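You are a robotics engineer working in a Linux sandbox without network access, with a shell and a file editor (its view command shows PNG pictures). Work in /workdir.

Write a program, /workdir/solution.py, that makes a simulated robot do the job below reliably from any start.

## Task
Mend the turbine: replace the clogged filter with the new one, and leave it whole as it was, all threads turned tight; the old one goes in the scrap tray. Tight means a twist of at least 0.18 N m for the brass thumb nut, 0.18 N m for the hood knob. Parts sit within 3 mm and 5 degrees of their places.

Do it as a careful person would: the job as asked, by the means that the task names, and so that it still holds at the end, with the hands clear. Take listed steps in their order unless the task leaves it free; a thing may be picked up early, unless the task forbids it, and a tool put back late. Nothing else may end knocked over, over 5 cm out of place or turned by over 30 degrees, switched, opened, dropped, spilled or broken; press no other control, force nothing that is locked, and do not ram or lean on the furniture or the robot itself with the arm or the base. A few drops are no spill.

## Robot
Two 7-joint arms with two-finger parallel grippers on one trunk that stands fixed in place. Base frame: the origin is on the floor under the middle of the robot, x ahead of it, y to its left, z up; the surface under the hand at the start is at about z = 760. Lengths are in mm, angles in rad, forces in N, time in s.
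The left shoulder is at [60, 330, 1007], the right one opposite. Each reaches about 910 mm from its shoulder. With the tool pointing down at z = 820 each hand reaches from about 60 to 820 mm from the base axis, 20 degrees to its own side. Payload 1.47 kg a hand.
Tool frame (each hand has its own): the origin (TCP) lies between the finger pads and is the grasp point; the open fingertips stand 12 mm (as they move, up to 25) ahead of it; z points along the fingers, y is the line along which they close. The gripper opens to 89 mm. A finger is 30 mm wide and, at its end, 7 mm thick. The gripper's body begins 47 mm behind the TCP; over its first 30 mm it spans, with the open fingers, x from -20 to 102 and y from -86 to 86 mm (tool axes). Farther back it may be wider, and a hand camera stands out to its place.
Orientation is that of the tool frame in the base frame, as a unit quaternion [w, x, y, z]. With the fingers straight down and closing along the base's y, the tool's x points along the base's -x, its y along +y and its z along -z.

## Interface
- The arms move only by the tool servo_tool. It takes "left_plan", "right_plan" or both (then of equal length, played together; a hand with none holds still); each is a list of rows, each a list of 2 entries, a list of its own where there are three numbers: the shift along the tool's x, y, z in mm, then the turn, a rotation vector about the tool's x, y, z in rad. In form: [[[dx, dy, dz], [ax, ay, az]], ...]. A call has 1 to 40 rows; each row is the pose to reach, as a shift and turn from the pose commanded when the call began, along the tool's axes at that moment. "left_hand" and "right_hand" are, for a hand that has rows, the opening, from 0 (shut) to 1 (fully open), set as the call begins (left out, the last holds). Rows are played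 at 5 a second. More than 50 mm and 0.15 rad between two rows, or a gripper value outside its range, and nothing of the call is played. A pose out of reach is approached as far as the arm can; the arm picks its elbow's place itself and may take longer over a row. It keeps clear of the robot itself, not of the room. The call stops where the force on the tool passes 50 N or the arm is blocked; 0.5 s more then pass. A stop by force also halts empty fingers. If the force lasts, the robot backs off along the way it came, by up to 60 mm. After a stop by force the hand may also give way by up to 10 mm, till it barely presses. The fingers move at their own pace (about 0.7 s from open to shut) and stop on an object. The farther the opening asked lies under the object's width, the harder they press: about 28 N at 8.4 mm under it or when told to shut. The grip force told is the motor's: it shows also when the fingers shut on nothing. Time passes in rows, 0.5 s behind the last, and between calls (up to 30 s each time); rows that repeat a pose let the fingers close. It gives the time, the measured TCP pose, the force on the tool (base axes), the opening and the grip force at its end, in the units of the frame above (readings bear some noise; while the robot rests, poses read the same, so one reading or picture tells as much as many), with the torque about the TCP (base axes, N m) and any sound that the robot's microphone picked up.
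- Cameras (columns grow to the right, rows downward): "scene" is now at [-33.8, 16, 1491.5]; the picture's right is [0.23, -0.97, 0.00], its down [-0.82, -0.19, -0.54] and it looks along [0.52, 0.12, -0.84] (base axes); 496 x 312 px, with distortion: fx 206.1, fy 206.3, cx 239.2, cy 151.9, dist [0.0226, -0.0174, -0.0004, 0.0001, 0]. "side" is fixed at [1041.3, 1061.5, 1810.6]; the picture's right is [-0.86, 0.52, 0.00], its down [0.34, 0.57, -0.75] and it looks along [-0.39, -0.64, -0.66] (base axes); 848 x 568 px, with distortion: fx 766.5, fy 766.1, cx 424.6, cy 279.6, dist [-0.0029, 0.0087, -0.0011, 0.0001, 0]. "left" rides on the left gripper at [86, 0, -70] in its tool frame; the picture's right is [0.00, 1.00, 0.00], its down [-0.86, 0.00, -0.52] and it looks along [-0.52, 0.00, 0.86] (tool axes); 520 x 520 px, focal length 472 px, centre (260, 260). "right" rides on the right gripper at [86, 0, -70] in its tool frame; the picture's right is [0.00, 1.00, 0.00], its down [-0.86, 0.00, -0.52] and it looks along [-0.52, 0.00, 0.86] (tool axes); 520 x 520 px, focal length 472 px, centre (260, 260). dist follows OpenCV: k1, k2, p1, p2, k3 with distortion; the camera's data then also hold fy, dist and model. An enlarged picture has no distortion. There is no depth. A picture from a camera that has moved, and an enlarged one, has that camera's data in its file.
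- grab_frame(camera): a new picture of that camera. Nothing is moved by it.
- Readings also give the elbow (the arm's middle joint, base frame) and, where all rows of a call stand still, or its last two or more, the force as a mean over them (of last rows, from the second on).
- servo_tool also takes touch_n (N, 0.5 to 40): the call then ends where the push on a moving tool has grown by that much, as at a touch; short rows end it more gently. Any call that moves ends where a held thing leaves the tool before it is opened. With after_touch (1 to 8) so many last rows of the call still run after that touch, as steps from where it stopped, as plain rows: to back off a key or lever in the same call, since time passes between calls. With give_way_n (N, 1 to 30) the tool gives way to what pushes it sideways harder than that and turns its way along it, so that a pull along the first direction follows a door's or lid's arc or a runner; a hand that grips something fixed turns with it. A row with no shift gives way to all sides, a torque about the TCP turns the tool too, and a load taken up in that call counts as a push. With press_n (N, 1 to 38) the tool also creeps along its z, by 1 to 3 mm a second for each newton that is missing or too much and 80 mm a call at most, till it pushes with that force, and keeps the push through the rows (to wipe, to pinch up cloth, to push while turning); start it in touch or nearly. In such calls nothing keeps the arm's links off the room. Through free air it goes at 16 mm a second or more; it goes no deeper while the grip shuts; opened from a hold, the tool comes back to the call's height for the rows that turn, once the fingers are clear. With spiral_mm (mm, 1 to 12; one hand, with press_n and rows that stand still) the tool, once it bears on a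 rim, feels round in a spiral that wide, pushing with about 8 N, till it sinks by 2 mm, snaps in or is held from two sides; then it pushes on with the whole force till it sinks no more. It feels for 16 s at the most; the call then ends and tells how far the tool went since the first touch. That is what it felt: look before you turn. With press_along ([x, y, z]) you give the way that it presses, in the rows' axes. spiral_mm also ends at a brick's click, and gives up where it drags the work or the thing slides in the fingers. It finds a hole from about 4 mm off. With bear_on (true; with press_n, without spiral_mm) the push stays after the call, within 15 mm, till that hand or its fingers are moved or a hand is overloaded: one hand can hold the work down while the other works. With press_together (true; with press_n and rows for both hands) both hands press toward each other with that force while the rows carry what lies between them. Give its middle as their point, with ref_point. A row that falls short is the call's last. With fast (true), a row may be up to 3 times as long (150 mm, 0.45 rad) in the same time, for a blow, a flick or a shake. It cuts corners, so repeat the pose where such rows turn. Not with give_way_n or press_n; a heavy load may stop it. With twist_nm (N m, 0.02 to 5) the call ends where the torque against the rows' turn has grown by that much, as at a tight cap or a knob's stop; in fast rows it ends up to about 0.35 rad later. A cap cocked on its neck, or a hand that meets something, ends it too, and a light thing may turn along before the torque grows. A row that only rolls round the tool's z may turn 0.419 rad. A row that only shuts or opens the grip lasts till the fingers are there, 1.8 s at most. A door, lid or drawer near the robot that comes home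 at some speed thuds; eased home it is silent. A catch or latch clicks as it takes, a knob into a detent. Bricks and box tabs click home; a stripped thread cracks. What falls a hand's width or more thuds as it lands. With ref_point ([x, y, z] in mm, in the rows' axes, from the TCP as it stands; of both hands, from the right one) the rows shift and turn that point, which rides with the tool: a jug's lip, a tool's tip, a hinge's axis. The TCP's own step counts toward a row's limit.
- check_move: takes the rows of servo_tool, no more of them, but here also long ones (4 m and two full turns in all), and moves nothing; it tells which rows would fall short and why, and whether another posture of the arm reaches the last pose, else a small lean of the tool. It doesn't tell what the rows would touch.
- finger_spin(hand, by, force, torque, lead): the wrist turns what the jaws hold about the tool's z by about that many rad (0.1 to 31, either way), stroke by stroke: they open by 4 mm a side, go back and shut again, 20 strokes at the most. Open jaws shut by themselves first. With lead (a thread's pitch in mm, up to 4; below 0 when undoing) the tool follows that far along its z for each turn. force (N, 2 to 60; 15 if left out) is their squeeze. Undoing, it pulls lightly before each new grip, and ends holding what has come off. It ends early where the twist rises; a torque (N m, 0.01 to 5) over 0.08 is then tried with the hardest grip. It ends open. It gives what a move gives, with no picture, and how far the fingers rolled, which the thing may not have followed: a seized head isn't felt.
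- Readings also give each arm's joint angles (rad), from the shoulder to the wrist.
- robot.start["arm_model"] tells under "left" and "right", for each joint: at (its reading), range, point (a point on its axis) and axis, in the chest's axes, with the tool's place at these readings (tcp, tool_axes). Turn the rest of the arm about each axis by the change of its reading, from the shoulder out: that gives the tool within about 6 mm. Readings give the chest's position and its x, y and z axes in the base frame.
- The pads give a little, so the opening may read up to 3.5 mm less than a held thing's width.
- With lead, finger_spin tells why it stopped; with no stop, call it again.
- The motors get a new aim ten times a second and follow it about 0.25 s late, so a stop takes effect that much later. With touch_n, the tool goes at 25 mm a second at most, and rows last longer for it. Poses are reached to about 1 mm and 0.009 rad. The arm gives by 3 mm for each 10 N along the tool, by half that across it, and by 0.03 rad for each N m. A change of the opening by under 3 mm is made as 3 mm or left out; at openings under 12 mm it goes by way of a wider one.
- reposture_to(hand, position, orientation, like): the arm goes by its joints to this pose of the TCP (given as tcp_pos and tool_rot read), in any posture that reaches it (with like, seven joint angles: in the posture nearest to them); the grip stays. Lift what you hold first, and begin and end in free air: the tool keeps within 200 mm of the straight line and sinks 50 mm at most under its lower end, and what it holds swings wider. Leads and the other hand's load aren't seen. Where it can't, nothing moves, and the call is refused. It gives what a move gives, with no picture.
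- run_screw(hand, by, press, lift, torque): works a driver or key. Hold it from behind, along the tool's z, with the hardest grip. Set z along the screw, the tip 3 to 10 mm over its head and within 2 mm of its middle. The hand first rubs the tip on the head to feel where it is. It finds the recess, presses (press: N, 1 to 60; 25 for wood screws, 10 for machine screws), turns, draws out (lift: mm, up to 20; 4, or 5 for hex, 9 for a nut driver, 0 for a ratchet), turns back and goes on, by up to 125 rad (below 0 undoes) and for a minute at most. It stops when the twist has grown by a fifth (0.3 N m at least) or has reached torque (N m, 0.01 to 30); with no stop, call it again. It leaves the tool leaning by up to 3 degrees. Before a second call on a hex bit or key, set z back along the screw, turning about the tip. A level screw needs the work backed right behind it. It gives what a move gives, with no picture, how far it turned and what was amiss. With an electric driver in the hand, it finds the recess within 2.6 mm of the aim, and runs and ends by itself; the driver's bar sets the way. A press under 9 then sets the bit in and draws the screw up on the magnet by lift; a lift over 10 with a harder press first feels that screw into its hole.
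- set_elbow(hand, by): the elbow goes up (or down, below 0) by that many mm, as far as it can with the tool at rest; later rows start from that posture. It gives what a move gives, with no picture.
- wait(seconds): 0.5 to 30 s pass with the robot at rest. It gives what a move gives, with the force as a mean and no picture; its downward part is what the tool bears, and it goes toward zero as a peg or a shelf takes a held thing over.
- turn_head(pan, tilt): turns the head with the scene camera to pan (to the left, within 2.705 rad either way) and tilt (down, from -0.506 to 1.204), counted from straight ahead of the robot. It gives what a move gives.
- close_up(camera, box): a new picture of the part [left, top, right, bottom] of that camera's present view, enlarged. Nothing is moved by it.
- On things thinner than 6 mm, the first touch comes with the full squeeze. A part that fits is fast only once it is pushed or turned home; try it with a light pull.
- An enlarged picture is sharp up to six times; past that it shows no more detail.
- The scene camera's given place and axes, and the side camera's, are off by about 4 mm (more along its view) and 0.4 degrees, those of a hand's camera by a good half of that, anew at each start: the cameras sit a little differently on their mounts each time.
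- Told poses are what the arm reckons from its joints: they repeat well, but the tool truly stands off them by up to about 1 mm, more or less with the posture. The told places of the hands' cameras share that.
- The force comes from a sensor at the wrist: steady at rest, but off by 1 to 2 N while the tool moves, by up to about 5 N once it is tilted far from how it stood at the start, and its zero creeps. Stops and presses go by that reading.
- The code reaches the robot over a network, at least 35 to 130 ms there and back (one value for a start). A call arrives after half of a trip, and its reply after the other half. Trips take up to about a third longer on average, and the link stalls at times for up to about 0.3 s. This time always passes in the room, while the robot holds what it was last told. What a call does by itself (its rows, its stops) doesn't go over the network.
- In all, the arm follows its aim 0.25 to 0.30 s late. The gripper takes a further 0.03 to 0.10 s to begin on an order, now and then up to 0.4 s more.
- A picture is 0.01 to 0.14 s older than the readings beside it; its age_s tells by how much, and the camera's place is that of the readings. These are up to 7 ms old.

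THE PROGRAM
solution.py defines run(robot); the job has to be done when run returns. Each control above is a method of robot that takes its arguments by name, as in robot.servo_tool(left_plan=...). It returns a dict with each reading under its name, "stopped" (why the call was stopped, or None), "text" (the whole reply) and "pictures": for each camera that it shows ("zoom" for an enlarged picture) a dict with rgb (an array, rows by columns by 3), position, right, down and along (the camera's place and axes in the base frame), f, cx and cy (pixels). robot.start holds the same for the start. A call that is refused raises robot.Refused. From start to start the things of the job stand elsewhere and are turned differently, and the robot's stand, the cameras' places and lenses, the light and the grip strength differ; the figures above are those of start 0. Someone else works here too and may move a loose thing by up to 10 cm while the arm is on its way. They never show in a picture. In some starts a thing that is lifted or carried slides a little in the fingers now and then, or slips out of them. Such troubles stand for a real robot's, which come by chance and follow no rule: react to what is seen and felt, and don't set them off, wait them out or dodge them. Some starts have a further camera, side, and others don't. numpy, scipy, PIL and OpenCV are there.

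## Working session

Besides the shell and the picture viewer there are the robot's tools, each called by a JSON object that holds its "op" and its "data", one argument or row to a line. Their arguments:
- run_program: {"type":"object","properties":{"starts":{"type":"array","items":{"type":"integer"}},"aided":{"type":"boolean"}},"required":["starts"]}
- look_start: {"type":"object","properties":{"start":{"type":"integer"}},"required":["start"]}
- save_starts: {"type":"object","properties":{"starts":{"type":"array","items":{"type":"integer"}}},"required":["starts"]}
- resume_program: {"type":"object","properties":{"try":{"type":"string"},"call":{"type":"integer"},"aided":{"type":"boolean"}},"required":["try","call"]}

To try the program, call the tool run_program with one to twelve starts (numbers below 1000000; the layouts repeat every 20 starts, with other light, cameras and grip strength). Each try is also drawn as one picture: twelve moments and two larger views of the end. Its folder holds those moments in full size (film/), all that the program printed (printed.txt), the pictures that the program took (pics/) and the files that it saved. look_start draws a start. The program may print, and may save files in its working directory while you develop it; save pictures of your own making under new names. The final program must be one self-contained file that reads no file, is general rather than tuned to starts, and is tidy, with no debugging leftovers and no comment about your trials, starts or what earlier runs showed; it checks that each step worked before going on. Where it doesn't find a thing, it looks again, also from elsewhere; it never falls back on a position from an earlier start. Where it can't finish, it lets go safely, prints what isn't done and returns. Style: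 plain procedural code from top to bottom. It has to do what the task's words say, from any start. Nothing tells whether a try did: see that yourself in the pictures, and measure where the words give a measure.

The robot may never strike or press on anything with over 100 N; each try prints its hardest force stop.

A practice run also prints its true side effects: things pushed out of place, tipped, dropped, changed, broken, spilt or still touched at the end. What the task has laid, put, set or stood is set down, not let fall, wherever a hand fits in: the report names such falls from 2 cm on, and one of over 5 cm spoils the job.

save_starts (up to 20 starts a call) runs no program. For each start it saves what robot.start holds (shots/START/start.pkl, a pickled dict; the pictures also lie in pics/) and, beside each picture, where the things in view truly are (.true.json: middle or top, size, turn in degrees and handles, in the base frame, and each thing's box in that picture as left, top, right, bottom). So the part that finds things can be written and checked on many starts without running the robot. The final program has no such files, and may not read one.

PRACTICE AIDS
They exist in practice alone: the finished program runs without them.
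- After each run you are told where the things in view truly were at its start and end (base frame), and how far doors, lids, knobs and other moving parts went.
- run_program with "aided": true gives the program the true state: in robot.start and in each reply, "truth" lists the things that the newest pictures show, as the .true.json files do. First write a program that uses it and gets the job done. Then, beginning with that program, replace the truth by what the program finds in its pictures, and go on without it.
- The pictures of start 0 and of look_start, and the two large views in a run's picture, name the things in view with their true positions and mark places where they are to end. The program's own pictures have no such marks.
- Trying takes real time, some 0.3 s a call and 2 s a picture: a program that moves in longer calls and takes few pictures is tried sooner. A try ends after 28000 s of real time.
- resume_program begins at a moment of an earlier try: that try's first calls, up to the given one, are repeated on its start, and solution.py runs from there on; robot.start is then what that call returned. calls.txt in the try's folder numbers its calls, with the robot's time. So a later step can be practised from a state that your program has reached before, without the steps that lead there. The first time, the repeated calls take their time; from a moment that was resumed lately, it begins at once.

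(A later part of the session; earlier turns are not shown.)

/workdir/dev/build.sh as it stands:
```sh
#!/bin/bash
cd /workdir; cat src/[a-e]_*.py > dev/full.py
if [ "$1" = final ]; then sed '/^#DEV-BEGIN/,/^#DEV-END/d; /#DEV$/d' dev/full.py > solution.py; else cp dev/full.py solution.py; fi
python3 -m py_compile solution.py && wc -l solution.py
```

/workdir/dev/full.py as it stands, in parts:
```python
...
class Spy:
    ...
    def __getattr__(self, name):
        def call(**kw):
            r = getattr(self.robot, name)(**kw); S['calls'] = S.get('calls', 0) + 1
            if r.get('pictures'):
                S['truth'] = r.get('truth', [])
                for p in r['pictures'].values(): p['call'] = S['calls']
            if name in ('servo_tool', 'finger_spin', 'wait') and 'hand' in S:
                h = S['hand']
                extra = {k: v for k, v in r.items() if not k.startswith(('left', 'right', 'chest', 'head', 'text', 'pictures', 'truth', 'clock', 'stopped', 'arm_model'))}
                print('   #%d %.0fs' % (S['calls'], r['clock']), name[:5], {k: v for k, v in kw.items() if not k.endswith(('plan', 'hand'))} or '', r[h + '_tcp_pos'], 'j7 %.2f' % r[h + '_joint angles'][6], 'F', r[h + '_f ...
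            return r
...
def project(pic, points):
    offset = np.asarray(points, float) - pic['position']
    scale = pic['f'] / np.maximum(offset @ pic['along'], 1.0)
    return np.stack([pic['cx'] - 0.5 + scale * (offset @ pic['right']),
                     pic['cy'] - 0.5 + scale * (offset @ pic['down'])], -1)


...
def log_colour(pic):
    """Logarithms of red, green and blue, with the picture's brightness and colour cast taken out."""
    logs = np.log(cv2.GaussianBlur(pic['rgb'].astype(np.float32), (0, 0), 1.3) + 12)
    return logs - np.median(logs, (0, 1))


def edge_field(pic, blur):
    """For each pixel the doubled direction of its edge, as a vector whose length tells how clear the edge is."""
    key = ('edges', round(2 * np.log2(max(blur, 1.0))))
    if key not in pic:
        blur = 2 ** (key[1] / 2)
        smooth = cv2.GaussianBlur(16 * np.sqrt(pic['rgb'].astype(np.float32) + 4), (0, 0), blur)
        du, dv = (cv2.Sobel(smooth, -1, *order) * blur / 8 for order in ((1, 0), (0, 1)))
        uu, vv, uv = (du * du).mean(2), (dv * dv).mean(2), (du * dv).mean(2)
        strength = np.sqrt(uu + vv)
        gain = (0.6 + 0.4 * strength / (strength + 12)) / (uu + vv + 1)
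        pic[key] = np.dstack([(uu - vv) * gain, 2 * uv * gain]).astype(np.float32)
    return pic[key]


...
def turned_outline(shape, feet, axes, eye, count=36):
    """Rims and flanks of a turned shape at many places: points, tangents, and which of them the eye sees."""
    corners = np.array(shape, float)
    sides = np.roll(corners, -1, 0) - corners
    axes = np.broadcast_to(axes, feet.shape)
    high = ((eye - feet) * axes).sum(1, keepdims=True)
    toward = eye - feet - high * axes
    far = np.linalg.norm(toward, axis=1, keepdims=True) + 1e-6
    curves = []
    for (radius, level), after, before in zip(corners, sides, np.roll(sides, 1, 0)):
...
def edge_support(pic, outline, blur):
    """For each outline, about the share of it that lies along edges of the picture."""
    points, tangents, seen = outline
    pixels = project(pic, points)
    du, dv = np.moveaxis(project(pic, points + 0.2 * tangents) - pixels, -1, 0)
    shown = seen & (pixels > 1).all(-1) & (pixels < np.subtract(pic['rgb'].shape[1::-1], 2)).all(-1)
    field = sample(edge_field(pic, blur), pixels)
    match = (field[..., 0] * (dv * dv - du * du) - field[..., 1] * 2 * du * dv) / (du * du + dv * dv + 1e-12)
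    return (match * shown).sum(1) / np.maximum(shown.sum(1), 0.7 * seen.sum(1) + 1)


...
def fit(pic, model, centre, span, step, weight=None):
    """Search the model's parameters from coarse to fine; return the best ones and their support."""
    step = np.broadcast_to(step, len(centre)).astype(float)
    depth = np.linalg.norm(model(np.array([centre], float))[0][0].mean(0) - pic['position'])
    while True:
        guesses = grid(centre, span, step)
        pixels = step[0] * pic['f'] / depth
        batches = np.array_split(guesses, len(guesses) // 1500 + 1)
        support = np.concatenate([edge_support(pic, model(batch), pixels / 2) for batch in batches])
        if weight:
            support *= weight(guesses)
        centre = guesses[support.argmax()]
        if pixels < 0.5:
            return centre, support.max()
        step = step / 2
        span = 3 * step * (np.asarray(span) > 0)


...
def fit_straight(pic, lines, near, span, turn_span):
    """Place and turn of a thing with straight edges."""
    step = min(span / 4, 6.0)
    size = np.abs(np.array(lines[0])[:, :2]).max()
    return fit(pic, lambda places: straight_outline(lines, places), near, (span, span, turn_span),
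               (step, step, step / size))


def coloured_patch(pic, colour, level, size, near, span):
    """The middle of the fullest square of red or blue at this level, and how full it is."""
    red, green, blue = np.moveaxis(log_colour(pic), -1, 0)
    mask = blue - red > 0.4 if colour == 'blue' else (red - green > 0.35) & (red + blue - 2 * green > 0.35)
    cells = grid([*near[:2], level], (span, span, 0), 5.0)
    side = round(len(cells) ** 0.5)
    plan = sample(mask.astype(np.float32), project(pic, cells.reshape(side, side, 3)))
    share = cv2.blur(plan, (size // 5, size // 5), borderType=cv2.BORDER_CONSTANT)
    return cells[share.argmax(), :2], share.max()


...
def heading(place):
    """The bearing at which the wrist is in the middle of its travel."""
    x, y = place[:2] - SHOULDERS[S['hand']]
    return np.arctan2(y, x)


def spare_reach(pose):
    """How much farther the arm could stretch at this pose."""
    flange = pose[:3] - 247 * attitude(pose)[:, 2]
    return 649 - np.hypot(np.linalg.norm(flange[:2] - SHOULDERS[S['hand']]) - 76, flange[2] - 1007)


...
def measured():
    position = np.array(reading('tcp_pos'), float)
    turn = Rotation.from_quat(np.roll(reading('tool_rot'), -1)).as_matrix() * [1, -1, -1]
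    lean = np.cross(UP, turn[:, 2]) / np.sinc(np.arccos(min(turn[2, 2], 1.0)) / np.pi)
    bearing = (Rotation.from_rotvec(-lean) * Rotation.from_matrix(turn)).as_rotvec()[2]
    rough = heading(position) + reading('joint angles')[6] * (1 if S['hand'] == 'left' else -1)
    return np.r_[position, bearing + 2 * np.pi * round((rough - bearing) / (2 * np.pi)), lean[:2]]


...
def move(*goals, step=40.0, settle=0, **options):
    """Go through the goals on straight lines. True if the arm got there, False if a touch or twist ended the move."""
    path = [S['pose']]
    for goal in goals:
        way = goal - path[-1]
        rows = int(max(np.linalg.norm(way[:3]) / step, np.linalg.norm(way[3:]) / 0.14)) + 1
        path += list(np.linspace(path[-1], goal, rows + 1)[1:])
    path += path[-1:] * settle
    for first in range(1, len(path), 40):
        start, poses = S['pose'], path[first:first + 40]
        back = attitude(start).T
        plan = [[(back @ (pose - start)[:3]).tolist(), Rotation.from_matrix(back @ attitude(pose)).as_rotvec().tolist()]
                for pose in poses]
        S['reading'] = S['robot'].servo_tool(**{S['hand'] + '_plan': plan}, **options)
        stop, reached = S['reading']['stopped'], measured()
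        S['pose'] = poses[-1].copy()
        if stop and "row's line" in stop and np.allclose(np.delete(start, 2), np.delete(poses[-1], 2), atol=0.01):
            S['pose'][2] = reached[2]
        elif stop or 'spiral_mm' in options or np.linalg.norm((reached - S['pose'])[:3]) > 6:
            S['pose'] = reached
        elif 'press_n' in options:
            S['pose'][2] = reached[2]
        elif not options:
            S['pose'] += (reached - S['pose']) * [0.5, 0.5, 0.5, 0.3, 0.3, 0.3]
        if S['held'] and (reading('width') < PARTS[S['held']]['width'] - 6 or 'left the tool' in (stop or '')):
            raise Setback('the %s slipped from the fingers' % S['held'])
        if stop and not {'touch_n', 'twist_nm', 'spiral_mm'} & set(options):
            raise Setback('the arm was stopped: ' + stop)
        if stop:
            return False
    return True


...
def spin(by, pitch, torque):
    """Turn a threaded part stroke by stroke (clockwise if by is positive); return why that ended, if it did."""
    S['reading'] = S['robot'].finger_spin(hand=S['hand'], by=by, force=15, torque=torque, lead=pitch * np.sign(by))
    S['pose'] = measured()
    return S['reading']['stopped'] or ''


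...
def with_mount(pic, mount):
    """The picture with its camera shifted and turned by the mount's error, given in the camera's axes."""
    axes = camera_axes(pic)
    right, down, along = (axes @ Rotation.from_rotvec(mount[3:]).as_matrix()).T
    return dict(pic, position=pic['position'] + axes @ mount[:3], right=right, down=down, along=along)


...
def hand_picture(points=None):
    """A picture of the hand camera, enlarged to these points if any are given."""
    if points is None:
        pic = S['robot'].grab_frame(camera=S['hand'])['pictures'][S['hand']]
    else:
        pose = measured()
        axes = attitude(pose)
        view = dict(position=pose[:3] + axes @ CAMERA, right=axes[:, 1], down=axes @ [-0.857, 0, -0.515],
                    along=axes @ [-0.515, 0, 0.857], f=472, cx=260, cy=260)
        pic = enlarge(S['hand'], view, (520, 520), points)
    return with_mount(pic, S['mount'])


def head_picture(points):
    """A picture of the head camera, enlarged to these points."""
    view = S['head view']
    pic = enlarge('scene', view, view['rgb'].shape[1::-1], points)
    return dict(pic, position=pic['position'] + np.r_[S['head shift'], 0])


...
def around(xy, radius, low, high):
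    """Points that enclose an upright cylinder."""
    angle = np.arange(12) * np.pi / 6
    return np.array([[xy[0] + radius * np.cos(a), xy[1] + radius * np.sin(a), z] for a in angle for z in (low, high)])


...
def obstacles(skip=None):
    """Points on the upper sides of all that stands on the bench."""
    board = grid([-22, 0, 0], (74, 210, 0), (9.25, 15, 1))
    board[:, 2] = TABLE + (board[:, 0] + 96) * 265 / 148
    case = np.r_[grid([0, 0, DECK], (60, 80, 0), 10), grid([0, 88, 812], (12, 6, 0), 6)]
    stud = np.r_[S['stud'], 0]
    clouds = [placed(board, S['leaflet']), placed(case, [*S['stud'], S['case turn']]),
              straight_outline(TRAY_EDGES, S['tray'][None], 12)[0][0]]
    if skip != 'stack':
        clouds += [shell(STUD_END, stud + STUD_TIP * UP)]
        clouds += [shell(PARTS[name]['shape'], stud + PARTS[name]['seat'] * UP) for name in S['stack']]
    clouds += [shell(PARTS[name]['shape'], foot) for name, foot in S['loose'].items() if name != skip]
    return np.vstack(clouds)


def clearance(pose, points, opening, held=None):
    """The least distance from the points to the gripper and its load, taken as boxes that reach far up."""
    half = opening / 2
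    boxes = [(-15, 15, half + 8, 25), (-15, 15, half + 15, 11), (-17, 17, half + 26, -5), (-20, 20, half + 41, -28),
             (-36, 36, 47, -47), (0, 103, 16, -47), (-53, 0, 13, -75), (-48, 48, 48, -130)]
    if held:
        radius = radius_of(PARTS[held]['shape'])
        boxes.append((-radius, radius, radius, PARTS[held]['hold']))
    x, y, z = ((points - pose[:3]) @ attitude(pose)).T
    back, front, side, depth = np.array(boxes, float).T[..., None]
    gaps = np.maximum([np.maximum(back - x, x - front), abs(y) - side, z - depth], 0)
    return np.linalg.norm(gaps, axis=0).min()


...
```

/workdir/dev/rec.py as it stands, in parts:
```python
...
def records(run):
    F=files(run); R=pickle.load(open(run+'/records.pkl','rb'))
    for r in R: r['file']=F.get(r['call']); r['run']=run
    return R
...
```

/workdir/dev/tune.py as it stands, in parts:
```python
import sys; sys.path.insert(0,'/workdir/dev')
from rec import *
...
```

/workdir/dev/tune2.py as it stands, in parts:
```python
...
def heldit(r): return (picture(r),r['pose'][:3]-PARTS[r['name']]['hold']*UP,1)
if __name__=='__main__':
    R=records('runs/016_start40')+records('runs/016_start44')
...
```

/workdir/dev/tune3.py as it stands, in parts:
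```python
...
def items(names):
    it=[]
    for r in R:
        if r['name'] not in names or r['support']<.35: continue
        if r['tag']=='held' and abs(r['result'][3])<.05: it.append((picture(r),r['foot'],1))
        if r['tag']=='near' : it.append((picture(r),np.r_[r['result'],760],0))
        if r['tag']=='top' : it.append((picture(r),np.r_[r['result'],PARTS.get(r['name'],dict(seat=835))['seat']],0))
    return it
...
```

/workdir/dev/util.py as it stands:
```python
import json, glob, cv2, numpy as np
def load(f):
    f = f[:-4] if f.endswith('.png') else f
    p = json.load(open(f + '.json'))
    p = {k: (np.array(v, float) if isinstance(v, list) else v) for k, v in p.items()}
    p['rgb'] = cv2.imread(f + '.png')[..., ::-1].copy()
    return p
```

```bash
cd /workdir; for s in 41 43 53 46; do echo "== $s"; grep -B9 SETBACK runs/023_start$s/log.txt | cut -c1-300; done
```

```text
== 41
#80 307s    centre [524.35  69.98 906.18]
   #81 319s finge {'by': -3, 'force': 15, 'torque': 0.45, 'lead': np.float64(-1.25)} [525.6, 69.4, 925.2] j7 -1.18 F [0.1, -0.1, 0.2] Tz -0.01 w 41.1  {'fingers rolled': -3.002, 'strokes': 2}
   #82 393s finge {'by': -31, 'force': 15, 'torque': 0.08, 'lead': np.float64(-1.25)} [524.9, 70.0, 929.3] j7 -2.90 F [0.2, -0.3, 0.2] Tz 0.0 w 40.7  {'fingers rolled': -17.453, 'strokes': 7}
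   #83 466s finge {'by': -31, 'force': 15, 'torque': 0.08, 'lead': np.float64(-1.25)} [524.9, 69.7, 933.3] j7 -2.76 F [0.3, -0.2, 0.1] Tz -0.01 w 41.1  {'fingers rolled': -15.533, 'strokes': 6}
   #84 505s finge {'by': -31, 'force': 15, 'torque': 0.08, 'lead': np.float64(-1.25)} [525.1, 69.0, 939.5] j7 -2.77 F [0.2, -0.3, -0.7] Tz -0.01 w 27.8 it has come off its thread and is still held {'fingers rolled': -6.301, 'strokes': 5}
   #85 506s servo  [525.1, 68.9, 939.3] j7 -2.77 F [0.3, -0.3, -0.7] Tz -0.01 w 27.8  
   #86 508s servo {'touch_n': 5.0} [525.0, 68.9, 945.5] j7 -2.77 F [0.2, -0.2, -0.7] Tz 0.0 w 27.8  
   #87 511s servo {'touch_n': 8.0} [524.6, 69.5, 980.3] j7 -2.78 F [0.2, -0.2, -0.6] Tz -0.01 w 27.8  
   #88 519s servo  [430.8, -34.8, 856.6] j7 1.58 F [0.4, -0.1, 0.3] Tz 0.0 w 0.0 stopped in row 37 (right hand): the held thing left the tool; the commanded pose is now the measured one 
#88 519s SETBACK the nut slipped from the fingers
== 43
   #107 549s servo  [576.6, -80.4, 912.9] j7 0.07 F [-0.6, 0.7, 0.3] Tz 0.02 w 23.7  
#108 549s held plate pic 108 [-0.34  0.8   0.78  0.  ] support 0.49 TRUE [576.0, -81.0, 891.0] tilt 0 z [884.0, 898.0]
#108 549s    centre [576.74 -81.19 890.12]
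   #109 554s servo {'touch_n': 8.0} [576.7, -80.6, 983.2] j7 0.06 F [-0.1, -0.2, -0.9] Tz 0.02 w 23.7  
   #110 560s servo  [489.3, -521.1, 824.2] j7 -0.04 F [-0.2, -0.1, -0.8] Tz 0.03 w 23.7  
#111 560s held plate pic 111 [-0.06  0.    0.48  0.  ] support 0.61 TRUE [488.0, -521.0, 802.0] tilt 0 z [795.0, 810.0]
#111 560s    centre [ 489.15 -521.1   801.72]
   #112 562s servo  [488.4, -521.4, 797.7] j7 -0.05 F [-0.4, -0.1, -0.4] Tz 0.02 w 22.7  
   #113 562s servo {'touch_n': 3.0} [489.1, -521.0, 800.2] j7 -0.05 F [-0.3, 0.0, -0.7] Tz 0.02 w 0.0 stopped in row 1 (right hand): the held thing left the tool; the commanded pose is now the measured one 
#113 562s SETBACK the plate slipped from the fingers
== 53
   #186 674s servo  [358.4, 182.6, 896.7] j7 -1.09 F [0.1, 0.1, 0.0] Tz 0.0 w 88.7  
#187 674s far nut pic 187 [357.76 181.94] support 0.76 TRUE [358.0, 180.0, 766.0] tilt 0 z [760.0, 773.0]
   #188 675s servo  [358.4, 182.5, 896.9] j7 -1.09 F [0.2, 0.6, 0.1] Tz 0.0 w 41.2  
   #189 677s servo  [357.7, 182.3, 808.6] j7 -1.04 F [0.3, 0.4, 0.0] Tz 0.0 w 41.2  
#190 677s near nut pic 190 [358.35 182.09] support 0.74 TRUE [358.0, 180.0, 766.0] tilt 0 z [760.0, 773.0]
   #191 678s servo  [358.1, 181.9, 802.9] j7 -1.03 F [0.1, 0.5, 0.4] Tz 0.0 w 41.2  
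   #192 681s servo {'touch_n': 4.0} [358.6, 182.1, 786.3] j7 -1.02 F [0.3, 0.3, 0.1] Tz 0.0 w 41.2  
   #193 682s servo  [358.5, 182.2, 786.4] j7 -1.02 F [0.2, 0.4, 0.3] Tz 0.0 w 28.1  
   #194 684s servo  [358.9, 181.9, 816.6] j7 -1.04 F [0.5, 0.3, -0.3] Tz 0.0 w 0.0 stopped in row 4 (right hand): the held thing left the tool; the commanded pose is now the measured one 
#194 684s SETBACK the nut slipped from the fingers
== 46
   #156 617s servo  [476.0, -31.1, 1044.5] j7 -0.11 F [-0.1, -0.4, 0.1] Tz 0.0 w 88.8  
#157 617s case case pic 157 [476.31 -31.01  -0.  ] support 0.69 TRUE [475.0, -23.0, 851.0] tilt 0 z [760.0, 942.0]
#157 617s top new filter pic 157 [475.19 -31.38] support 0.74 TRUE [475.0, -30.0, 861.0] tilt 0 z [839.0, 884.0]
   #158 620s servo  [475.1, -31.6, 994.6] j7 -0.13 F [-0.6, -0.3, -0.1] Tz 0.01 w 88.8  
#159 620s tip new filter pic 159 [475.48 -30.95] support 0.45 TRUE [475.0, -30.0, 861.0] tilt 0 z [839.0, 884.0]
#159 620s grip pose plate [ 388.94 -459.94  789.     -0.38    0.      0.  ] room 48.39
   #160 620s servo  [475.1, -31.6, 994.9] j7 -0.13 F [-0.3, -0.4, 0.0] Tz 0.01 w 88.8  
   #161 625s servo  [389.1, -459.5, 897.9] j7 0.52 F [-0.4, -0.6, 0.1] Tz 0.0 w 88.8  
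#162 625s far plate pic 162 [ 387.57 -336.06] support 0.23 TRUE [389.0, -458.0, 767.0] tilt 0 z [760.0, 774.0]
#162 625s SETBACK the plate is not where it stood
```

```bash
cd /workdir; cat > dev/summ.py <<'EOF'
import sys,glob,re,pickle,numpy as np
np.set_printoptions(suppress=True,precision=1,linewidth=200)
for a in sys.argv[1:]:
  for run in sorted(glob.glob('/workdir/runs/'+a)):
    R=pickle.load(open(run+'/records.pkl','rb')); L=open(run+'/log.txt').read().splitlines()
    mins={}
    for r in R: mins.setdefault(r['tag'],[]).append((round(float(r['support']),2),r['name'],r['call']))
    print(run.split('/')[-1],' '.join('%s %.2f %s#%d;'%(t,*min(v)) for t,v in mins.items()))
    for r in R:
        if r['tag']=='held' and (abs(r['result'][3])>.04 or abs(r['result'][0])>2.8 or abs(r['result'][2])>2.2):
            print('    held',r['name'],r['call'],r['result'][:3],'%.2f'%r['result'][3],'%.2f'%r['support'])
    far={}
    for l in L:
        m=re.search(r'touch (.*) (True|False) dz (\S+)',l)
        if m and (abs(float(m.group(3)))>1.8 or m.group(2)=='False'): print('   ',l[:150])
        m=re.search(r'(set down|tight) .* dz (\S+)',l)
        if m and abs(float(m.group(2)))>2: print('   ',l[:150])
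        if 'SETBACK' in l or 'spiral' in l or 'left the tool' in l: print('   ',l[:200])
    for r in R:
        if r['tag']=='far' and 'near' in r and np.linalg.norm(r['near'][:2]-r['result'][:2])>6: print('    moved',r['name'],r['call'],r['near'],r['result'])
EOF
python3 dev/summ.py '023_*'; grep -c "grip pose" runs/023*/log.txt
```

```text
023_start41 case 0.50 case#13; top 0.58 hood#54; tip 0.58 nut#74; calib 0.66 knob#17; held 0.52 hood#62;
    held knob 47 [-1.5 -0.6  3. ] 0.01 0.69
       #88 519s servo  [430.8, -34.8, 856.6] j7 1.58 F [0.4, -0.1, 0.3] Tz 0.0 w 0.0 stopped in row 37 (right hand): the held thing left the tool; the commanded pose is now the measured one 
    #88 519s SETBACK the nut slipped from the fingers
023_start42 case 0.42 case#13; top 0.46 plate#97; tip 0.47 old filter#117; calib 0.64 knob#21; held 0.47 plate#105; tray 0.48 tray#126; far 0.55 plate#172; near 0.07 new filter#143;
    held nut 207 [-1.4 -1.5  3.4] 0.01 0.74
    #184 655s touch plate True dz 16.89 [-0.08 -0.34]
       #185 674s servo {'press_n': 8.0, 'spiral_mm': 3.0} [526.8, 70.8, 912.2] j7 0.11 F [-3.8, -0.5, 7.2] Tz 0.04 w 22.6  {'the right tool went since the first touch': [0.5, -0.2, -1.0]}
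    #187 676s touch plate True dz -2.21 [-0.08 -1.04]
023_start43 case 0.57 case#30; top 0.45 plate#100; tip 0.35 knob#15; calib 0.67 knob#21; held 0.49 hood#62;
       #113 562s servo {'touch_n': 3.0} [489.1, -521.0, 800.2] j7 -0.05 F [-0.3, 0.0, -0.7] Tz 0.02 w 0.0 stopped in row 1 (right hand): the held thing left the tool; the commanded pose is now the measure
    #113 562s SETBACK the plate slipped from the fingers
023_start45 case 0.44 case#226; top 0.50 plate#180; tip 0.50 new filter#160; calib 0.70 knob#21; held 0.48 plate#105; tray 0.49 tray#126; far 0.60 plate#163; near 0.58 hood#219;
023_start46 case 0.47 case#149; top 0.32 plate#96; tip 0.45 new filter#159; calib 0.64 knob#17; held 0.49 hood#62; tray 0.49 tray#125; far 0.23 plate#162; near 0.68 new filter#142;
    #162 625s SETBACK the plate is not where it stood
023_start47 case 0.47 case#230; top 0.50 plate#184; tip 0.48 hood#240; calib 0.72 knob#21; held 0.52 hood#62; tray 0.50 tray#130; far 0.64 hood#220; near 0.64 hood#223;
023_start48 case 0.46 case#235; top 0.47 plate#189; tip 0.45 knob#15; calib 0.66 knob#21; held 0.49 plate#105; tray 0.49 tray#126; far 0.50 plate#172; near 0.04 plate#166;
    held old filter 128 [-1.5 -0.9  4.1] 0.02 0.66
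    held plate 181 [-0.8 -1.2  2.3] -0.15 0.61
    held nut 204 [ 0.9 -0.2  3.3] -0.00 0.76
    held knob 257 [ 2.8 -0.1 -0.1] 0.01 0.67
023_start49 case 0.45 case#239; top 0.39 plate#101; tip 0.52 bare seat#141; calib 0.69 knob#21; held 0.46 plate#109; tray 0.49 tray#130; far 0.61 plate#173; near 0.04 plate#170;
023_start50 case 0.40 case#237; top 0.49 plate#183; tip 0.53 hood#247; calib 0.66 knob#21; held 0.48 hood#62; tray 0.50 tray#126; far 0.60 hood#224; near 0.05 hood#221;
    held nut 90 [ 1.4 -0.1 -2.6] -0.00 0.69
    #175 668s touch plate True dz 17.13 [ 0.25 -0.39]
       #176 677s servo {'press_n': 8.0, 'spiral_mm': 3.0} [475.5, 119.8, 912.7] j7 0.12 F [0.0, 0.6, -0.3] Tz -0.01 w 22.7 stopped in row 1 (right hand): it sank and bears again, or is held from two sides
023_start51 case 0.44 case#233; top 0.53 plate#187; tip 0.58 bare seat#141; calib 0.67 knob#21; held 0.46 hood#62; tray 0.49 tray#130; far 0.64 hood#223; near 0.58 hood#226;
    #179 736s touch plate True dz 17.6 [ 0.61 -0.19]
       #180 744s servo {'press_n': 8.0, 'spiral_mm': 3.0} [575.4, -30.3, 913.1] j7 0.07 F [0.5, 0.4, 0.9] Tz 0.01 w 23.7 stopped in row 1 (right hand): it sank and bears again, or is held from two sides; 
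    #236 999s touch hood True dz 23.59 [0.44 0.11]
       #237 1005s servo {'press_n': 8.0, 'spiral_mm': 3.0} [575.6, -30.2, 945.7] j7 0.07 F [0.8, 1.2, 0.1] Tz 0.0 w 39.7 stopped in row 1 (right hand): it sank and bears again, or is held from two sides; 
023_start52 case 0.45 case#229; top 0.45 plate#183; tip 0.56 old filter#120; calib 0.70 knob#17; held 0.50 hood#62; tray 0.51 tray#129; far 0.53 plate#166; near 0.59 hood#222;
    held nut 93 [-1.4 -0.9  2.5] 0.01 0.69
    held new filter 152 [-0.5  0.5  7. ] 0.00 0.62
    held knob 251 [-2.6  0.4 -0. ] -0.05 0.69
023_start53 case 0.47 case#149; top 0.45 plate#96; tip 0.52 old filter#116; calib 0.68 knob#17; held 0.51 plate#104; tray 0.49 tray#125; far 0.57 plate#162; near 0.60 new filter#142;
    held new filter 148 [ 7.2 -0.8  0.9] -0.14 0.63
    #174 652s touch plate True dz 17.12 [-0.57 -0.52]
       #175 659s servo {'press_n': 8.0, 'spiral_mm': 3.0} [474.4, 69.4, 913.8] j7 0.08 F [-0.3, 0.1, 0.4] Tz 0.0 w 23.2 stopped in row 1 (right hand): it sank and bears again, or is held from two sides; t
       #194 684s servo  [358.9, 181.9, 816.6] j7 -1.04 F [0.5, 0.3, -0.3] Tz 0.0 w 0.0 stopped in row 4 (right hand): the held thing left the tool; the commanded pose is now the measured one 
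    #194 684s SETBACK the nut slipped from the fingers
runs/023_start41/log.txt:0
runs/023_start42/log.txt:7
runs/023_start43/log.txt:0
runs/023_start45/log.txt:5
runs/023_start46/log.txt:2
runs/023_start47/log.txt:5
runs/023_start48/log.txt:7
runs/023_start49/log.txt:7
runs/023_start50/log.txt:7
runs/023_start51/log.txt:5
runs/023_start52/log.txt:5
runs/023_start53/log.txt:3
```

```bash
cd /workdir; tail -4 runs/023_start53/calls.txt; tail -4 runs/023_start41/calls.txt; tail -14 runs/023_start53/log.txt | grep nut; tail -14 runs/023_start41/log.txt | grep nut; python3 dev/rec.py 520 3 023_start46:162,96 023_start53:196,198 023_start41:90 023_start48:181
```

```text
195 686.1 s wait
196 686.2 s grab_frame
197 692.8 s servo_tool
198 692.9 s close_up
89 521.5 s wait
90 521.6 s grab_frame
91 526.2 s servo_tool
92 526.3 s close_up
#196 684s nut TRUE [358.0, 186.0, 773.0] tilt 90 z [760.0, 787.0]
#198 693s nut TRUE [358.0, 186.0, 773.0] tilt 90 z [760.0, 787.0]
#90 519s nut TRUE [445.0, -14.0, 766.0] tilt 180 z [760.0, 773.0]
#92 526s nut TRUE [445.0, -14.0, 766.0] tilt 180 z [760.0, 773.0]
```

View /workdir/v1.png

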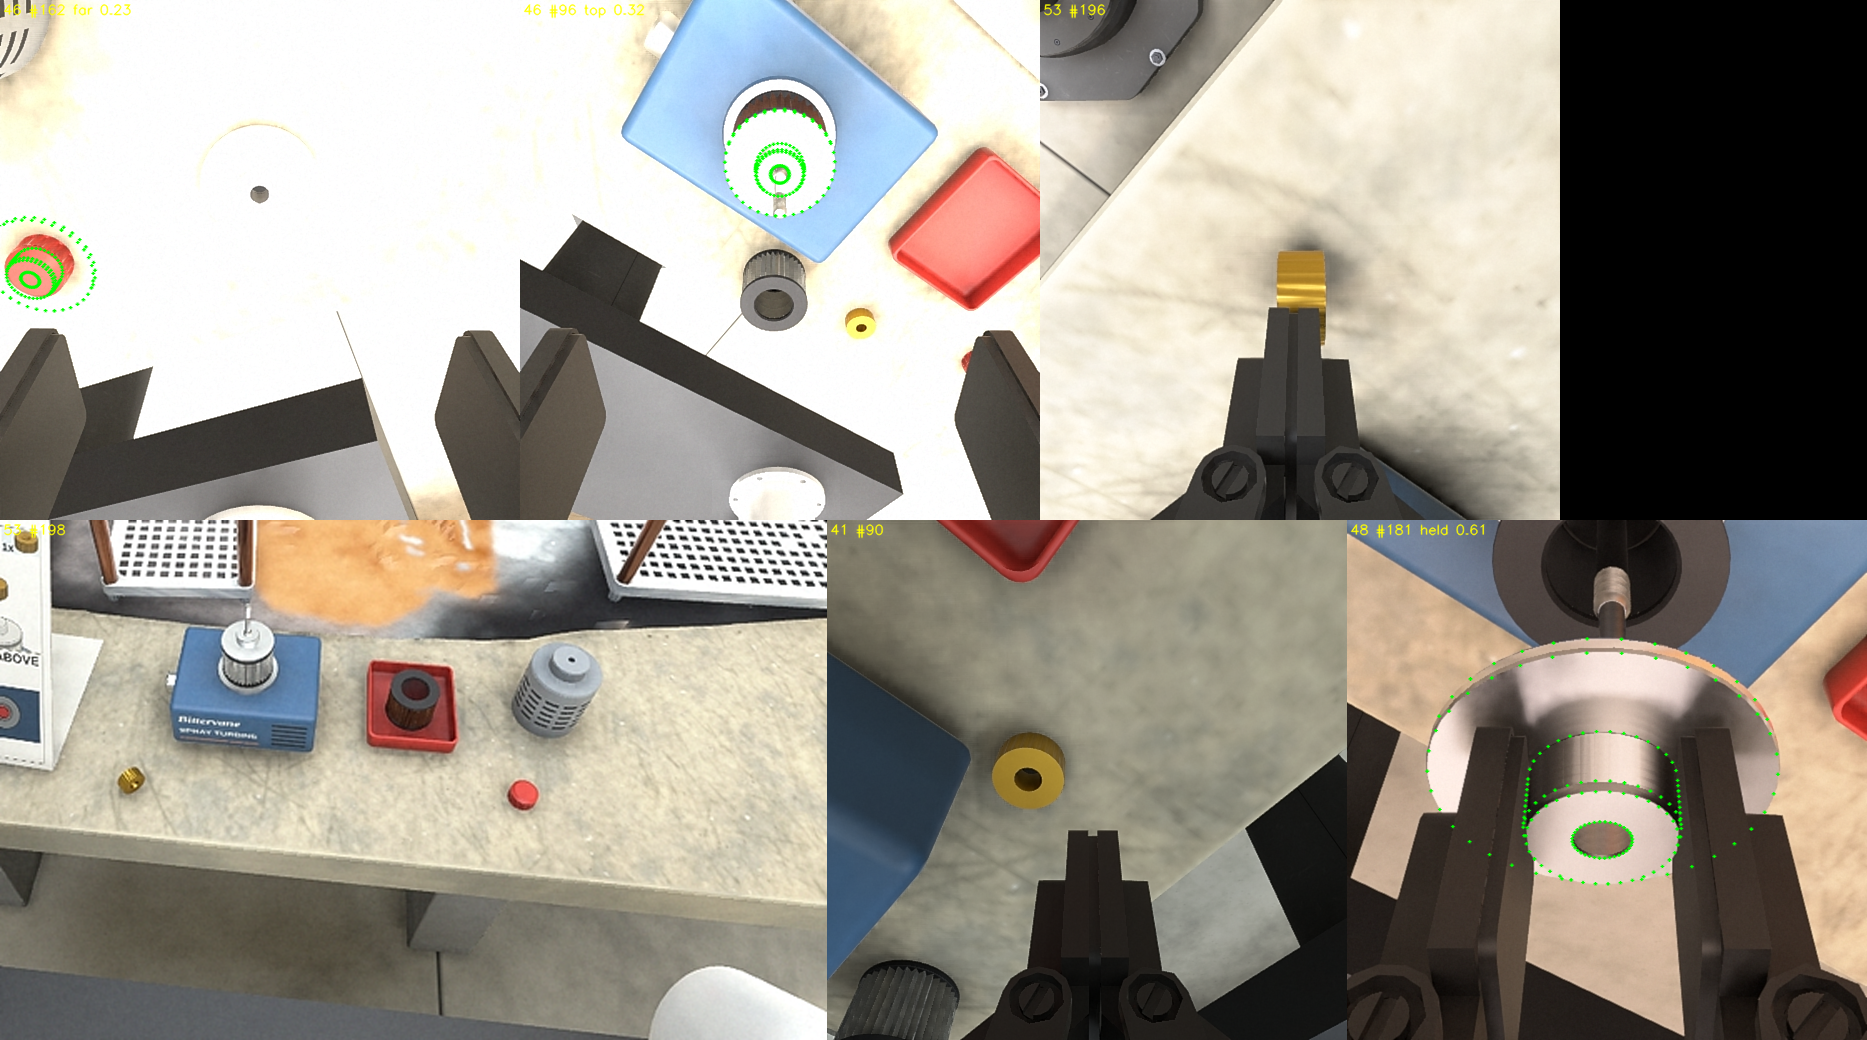

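```bash
cd /workdir; mkdir -p old; cp -r src old/src_023; cat > src/a_head.py <<'EOF'
"""Mend the spray turbine: swap its clogged filter for the new one.

One hand takes the stack apart (knob, hood, nut, plate, filter), parks the parts on bare table, stands the old
filter in the scrap tray and builds the stack up again on the new filter. Things are found by fitting their
outlines to the edges in a picture. A part that slips or is moved is looked for, stood up and taken again.
Lengths are in mm, angles in rad, places in the base frame.
"""
import cv2
import numpy as np
from scipy.ndimage import distance_transform_edt, label
from scipy.optimize import least_squares
from scipy.spatial.transform import Rotation

UP = np.array([0.0, 0.0, 1.0])
TABLE, TRAY_FLOOR, DECK, STUD_TIP, RACK_TOP = 760.0, 764.0, 835.0, 942.0, 970.0
SHOULDERS = {'left': np.array([60.0, 330.0]), 'right': np.array([60.0, -330.0])}
CAMERA = np.array([86.0, 0.0, -70.0])  # in the tool's axes
PADS = 19.0  # how far ahead of the TCP a part is gripped
FULL_OPENING = 89.0
LEANS = (-0.95, 0.45)  # how far the tool can lean near the table, camera up and camera down
TWIST = 0.3  # N m, well over the 0.18 that counts as tight

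# Turned shapes as corners (radius, height), from the foot round the outside to the top.
FILTER = [(16, 0), (27.55, 0), (27.85, 1.2), (27.85, 41.6), (27.85, 44.3), (27.55, 45), (16.4, 45), (16, 43.2)]
PLATE = [(4.5, 0), (27.75, 0), (27.75, 3), (11.9, 3), (11.9, 12.5), (11.4, 14), (4.5, 14)]
NUT = [(5.28, 0), (13.6, 0), (13.6, 12.8), (5.28, 12.8)]
HOOD = [(3.62, 0), (37.5, 0), (37.05, 84.15), (19.8, 84.15), (19.8, 96.65), (18.95, 99), (3.62, 99)]
KNOB = [(3.6, 0), (14.6, 0), (14.45, 13.9), (10.95, 17), (0, 17)]
STUD_END = [(0, -8), (3, -8), (3, -1), (2, 0), (0, 0)]
HOOD_AND_KNOB = HOOD[:-1] + [(radius, level + 99) for radius, level in KNOB[1:]]

# seat: level of the foot when fitted; waist: where it is gripped, over its foot; width: between the pads;
# tilts: the ways it can come to rest; even: the same either way up; thread: the length of its thread.
STANDING, LYING, INVERTED = 0.0, np.pi / 2, np.pi
PARTS = {
    'old filter': dict(shape=FILTER, seat=839.0, waist=39.5, width=55.7, tilts=(STANDING, LYING), even=True),
    'new filter': dict(shape=FILTER, seat=839.0, waist=39.5, width=55.7, tilts=(STANDING, LYING), even=True),
    'plate': dict(shape=PLATE, seat=884.0, waist=10.0, width=23.4, tilts=(STANDING, INVERTED)),
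    'nut': dict(shape=NUT, seat=898.0, waist=7.5, width=27.5, tilts=(STANDING, LYING), even=True,
                pitch=1.25, thread=9.0),
    'hood': dict(shape=HOOD, seat=835.0, waist=91.0, width=39.6, tilts=(STANDING, LYING)),
    'knob': dict(shape=KNOB, seat=934.0, waist=8.0, width=29.3, tilts=(STANDING, LYING, INVERTED),
                 pitch=1.0, thread=6.0),
}

# Straight edges of the other things, about their own middles.
CASE_EDGES = [(-59, -79, 834), (59, -79, 834), (59, 79, 834), (-59, 79, 834), (-59, -79, 834)]
TRAY_EDGES = [(-54, -49, 785), (54, -49, 785), (54, 49, 785), (-54, 49, 785), (-54, -49, 785)]
LEAFLET_EDGES = [(96, -210, 761), (-96, -210, 761), (52, -210, 1025), (52, 210, 1025), (-96, 210, 761),
                 (-96, -210, 761)]

S = {}  # what is known of the arm and of the bench


class Setback(Exception):
    """A step did not work as it should."""
#DEV-BEGIN
import pickle, time, copy
LOG = open('log.txt', 'w'); REC = []; SNAP = {}
np.set_printoptions(suppress=True, precision=2, linewidth=250)
TRUE = {'old filter': 'clogged filter', 'new filter': 'new filter', 'plate': 'filter plate', 'nut': 'brass thumb nut', 'hood': 'filter hood', 'knob': 'hood knob', 'case': 'spray turbine'}
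def note(*a):
    print('#%d %.0fs' % (S.get('calls', 0), S['reading']['clock']), *[round(float(x), 2) if isinstance(x, (float, np.floating)) else x for x in a], file=LOG, flush=True)
def truth(name):
    for t in S.get('truth', []):
        if t['name'] == TRUE.get(name) and 'centre' in t:
            return 'TRUE %s tilt %s z %s' % (t['centre'], t['tilt'], t['foot_top_z'])
    return ''
def record(tag, name, pic, result, support, **more):
    REC.append(dict(call=pic['call'], tag=tag, name=name, result=np.array(result), support=support, pose=measured(), mount=S['mount'].copy(), truth=S.get('truth'), stud=np.array(S.get('stud', 0)), head=pic.get('head'), **more))
    pickle.dump(REC, open('records.pkl', 'wb'))
    note(tag, name, 'pic', pic['call'], np.array(result), 'support', support, truth(name))
def dump():
    pickle.dump((SNAP, S.get('map')), open('snap.pkl', 'wb'))
class Spy:
    def __init__(self, robot): self.robot, self.start, self.Refused = robot, robot.start, robot.Refused
    def __getattr__(self, name):
        def call(**kw):
            SNAP[S.get('calls', 0)] = copy.deepcopy({k: v for k, v in S.items() if k not in ('robot', 'reading', 'map', 'head view', 'truth')})
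            r = getattr(self.robot, name)(**kw); S['calls'] = S.get('calls', 0) + 1
            if r.get('pictures'):
                S['truth'] = r.get('truth', [])
                for p in r['pictures'].values(): p['call'] = S['calls']
            if name in ('servo_tool', 'finger_spin', 'wait') and 'hand' in S:
                h = S['hand']
                extra = {k: v for k, v in r.items() if not k.startswith(('left', 'right', 'chest', 'head', 'text', 'pictures', 'truth', 'clock', 'stopped', 'arm_model'))}
                print('   #%d %.0fs' % (S['calls'], r['clock']), name[:5], {k: v for k, v in kw.items() if not k.endswith(('plan', 'hand'))} or '', r[h + '_tcp_pos'], 'j7 %.2f' % r[h + '_joint angles'][6], 'F', r[h + '_ft_force'], 'Tz', r[h + '_wrist_torque'][2], 'w', r[h + '_width'], (r['stopped'] or '')[:120], extra or '', file=LOG, flush=True)
            return r
        return call
#DEV-END
EOF
cat > src/b_see.py <<'EOF'


# ---------------------------------------------------------------- shapes
# The place of a part is (x, y, z of its middle, tilt of its axis, bearing toward which its top is tilted).

def radius_of(shape):
    return max(radius for radius, _ in shape)


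def height_of(shape):
    return max(level for _, level in shape)


def rise_of(shape, tilt):
    """How high the middle of a tilted shape is over its lowest point."""
    return max(radius * abs(np.sin(tilt)) + (height_of(shape) / 2 - level) * np.cos(tilt) for radius, level in shape)


def axis_of(place):
    tilt, bearing = place[..., 3], place[..., 4]
    return np.stack([np.sin(tilt) * np.cos(bearing), np.sin(tilt) * np.sin(bearing), np.cos(tilt)], -1)


def standing(shape, foot):
    return np.r_[foot + height_of(shape) / 2 * UP, STANDING, 0.0]


def around(xy, radius, low, high):
    """Points that enclose an upright cylinder."""
    angles = np.arange(12) * np.pi / 6
    return np.array([[xy[0] + radius * np.cos(a), xy[1] + radius * np.sin(a), z] for a in angles for z in {low, high}])


def shell(shape, place):
    """Points on the rims of a turned shape."""
    rims = np.vstack([around((0, 0), radius, level, level) for radius, level in shape])
    return place[:3] + Rotation.from_euler('yz', place[3:]).apply(rims - height_of(shape) / 2 * UP)


def grid(centre, span, step):
    axes = [c + s * np.arange(-np.ceil(w / s), np.ceil(w / s) + 1) for c, w, s in np.broadcast(centre, span, step)]
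    return np.stack(np.meshgrid(*axes, indexing='ij'), -1).reshape(-1, len(axes))


def turned_outline(shape, feet, axes, eye, count=36):
    """Rims and flanks of a turned shape at many places: points, tangents, and which of them the eye sees."""
    corners = np.array(shape, float)
    bore = corners[0, 0]
    sides = np.roll(corners, -1, 0) - corners
    axes = np.broadcast_to(axes, feet.shape)
    high = ((eye - feet) * axes).sum(1, keepdims=True)
    toward = eye - feet - high * axes
    far = np.linalg.norm(toward, axis=1, keepdims=True) + 1e-6
    curves = []
    for (radius, level), after, before in zip(corners, sides, np.roll(sides, 1, 0)):
        angle = (np.arange(count) + 0.5) * 2 * np.pi / count
        faces = [side[1] * (far * np.cos(angle) - radius) > side[0] * (high - level) for side in (after, before)]
        if radius <= bore:
            seen = faces[0 if level == corners[0, 1] else 1] & (radius > 0)
        elif before[0] * after[1] > before[1] * after[0]:
            seen = faces[0] | faces[1]
        else:
            seen = faces[0] & faces[1]
        curves.append(np.broadcast_arrays(angle, radius, level, seen, False))
        if abs(after[0]) < 0.5 and after[1] > 5:
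            angle = np.arccos(np.minimum(radius / far, 1)) * np.repeat([-1, 1], count // 4)
            along = np.tile(np.arange(count // 4) + 0.5, 2) / (count // 4)
            curves.append(np.broadcast_arrays(angle, radius + after[0] * along, level + after[1] * along,
                                              far > radius, True))
    columns = [np.hstack(column) for column in zip(*curves)]
    angle, radius, level, seen, flank = (column[:, columns[3].any(0)] for column in columns)
    x, y = radius * np.cos(angle), radius * np.sin(angle)
    for disc_radius, disc_level in corners[corners[:, 0] > bore]:
        share = (disc_level - level) / (high - level + 1e-9)
        passes = np.hypot(x + share * (far - x), y - share * y) > disc_radius - 0.1
        seen &= (radius == bore) | passes | (share <= 0) | (share > 1)
    basis = np.stack([toward / far, np.cross(axes, toward / far), axes], 1)
    tangents = np.stack([-y / radius * ~flank, x / radius * ~flank, flank], -1)
    return feet[:, None] + np.stack([x, y, level], -1) @ basis, tangents @ basis, seen


def straight_outline(edges, places, count=24):
    """The same for a chain of straight edges at many places (x, y, turn)."""
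    corners = np.array(edges, float)
    ways = np.diff(corners, axis=0)
    points = (corners[:-1, None] + ways[:, None] * ((np.arange(count) + 0.5) / count)[:, None]).reshape(-1, 3)
    tangents = np.repeat(ways / np.linalg.norm(ways, axis=1, keepdims=True), count, 0)
    turns = Rotation.from_rotvec(-places[:, 2:] * UP).as_matrix()
    return points @ turns + (places * [1, 1, 0])[:, None], tangents @ turns, np.ones((len(places), len(points)), bool)


# ---------------------------------------------------------------- fitting outlines to pictures

def project(pic, points):
    offset = np.asarray(points, float) - pic['position']
    scale = pic['f'] / np.maximum(offset @ pic['along'], 1.0)
    return np.stack([pic['cx'] - 0.5 + scale * (offset @ pic['right']),
                     pic['cy'] - 0.5 + scale * (offset @ pic['down'])], -1)


def sample(image, pixels):
    pixels = pixels.astype(np.float32)
    return cv2.remap(image, pixels[..., 0], pixels[..., 1], cv2.INTER_LINEAR)


def log_colour(pic):
    """Logarithms of red, green and blue, with the picture's brightness and colour cast taken out."""
    logs = np.log(cv2.GaussianBlur(pic['rgb'].astype(np.float32), (0, 0), 1.3) + 12)
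    return logs - np.median(logs, (0, 1))


def coloured_patch(pic, colour, level, size, near, span):
    """The middle of the fullest square of red or blue at this level, and how full it is."""
    red, green, blue = np.moveaxis(log_colour(pic), -1, 0)
    mask = blue - red > 0.4 if colour == 'blue' else (red - green > 0.35) & (red + blue - 2 * green > 0.35)
    cells = grid([*near[:2], level], (span, span, 0), 5.0)
    side = round(len(cells) ** 0.5)
    plan = sample(mask.astype(np.float32), project(pic, cells.reshape(side, side, 3)))
    share = cv2.blur(plan, (size // 5, size // 5), borderType=cv2.BORDER_CONSTANT)
    return cells[share.argmax(), :2], share.max()


def edge_field(pic, blur):
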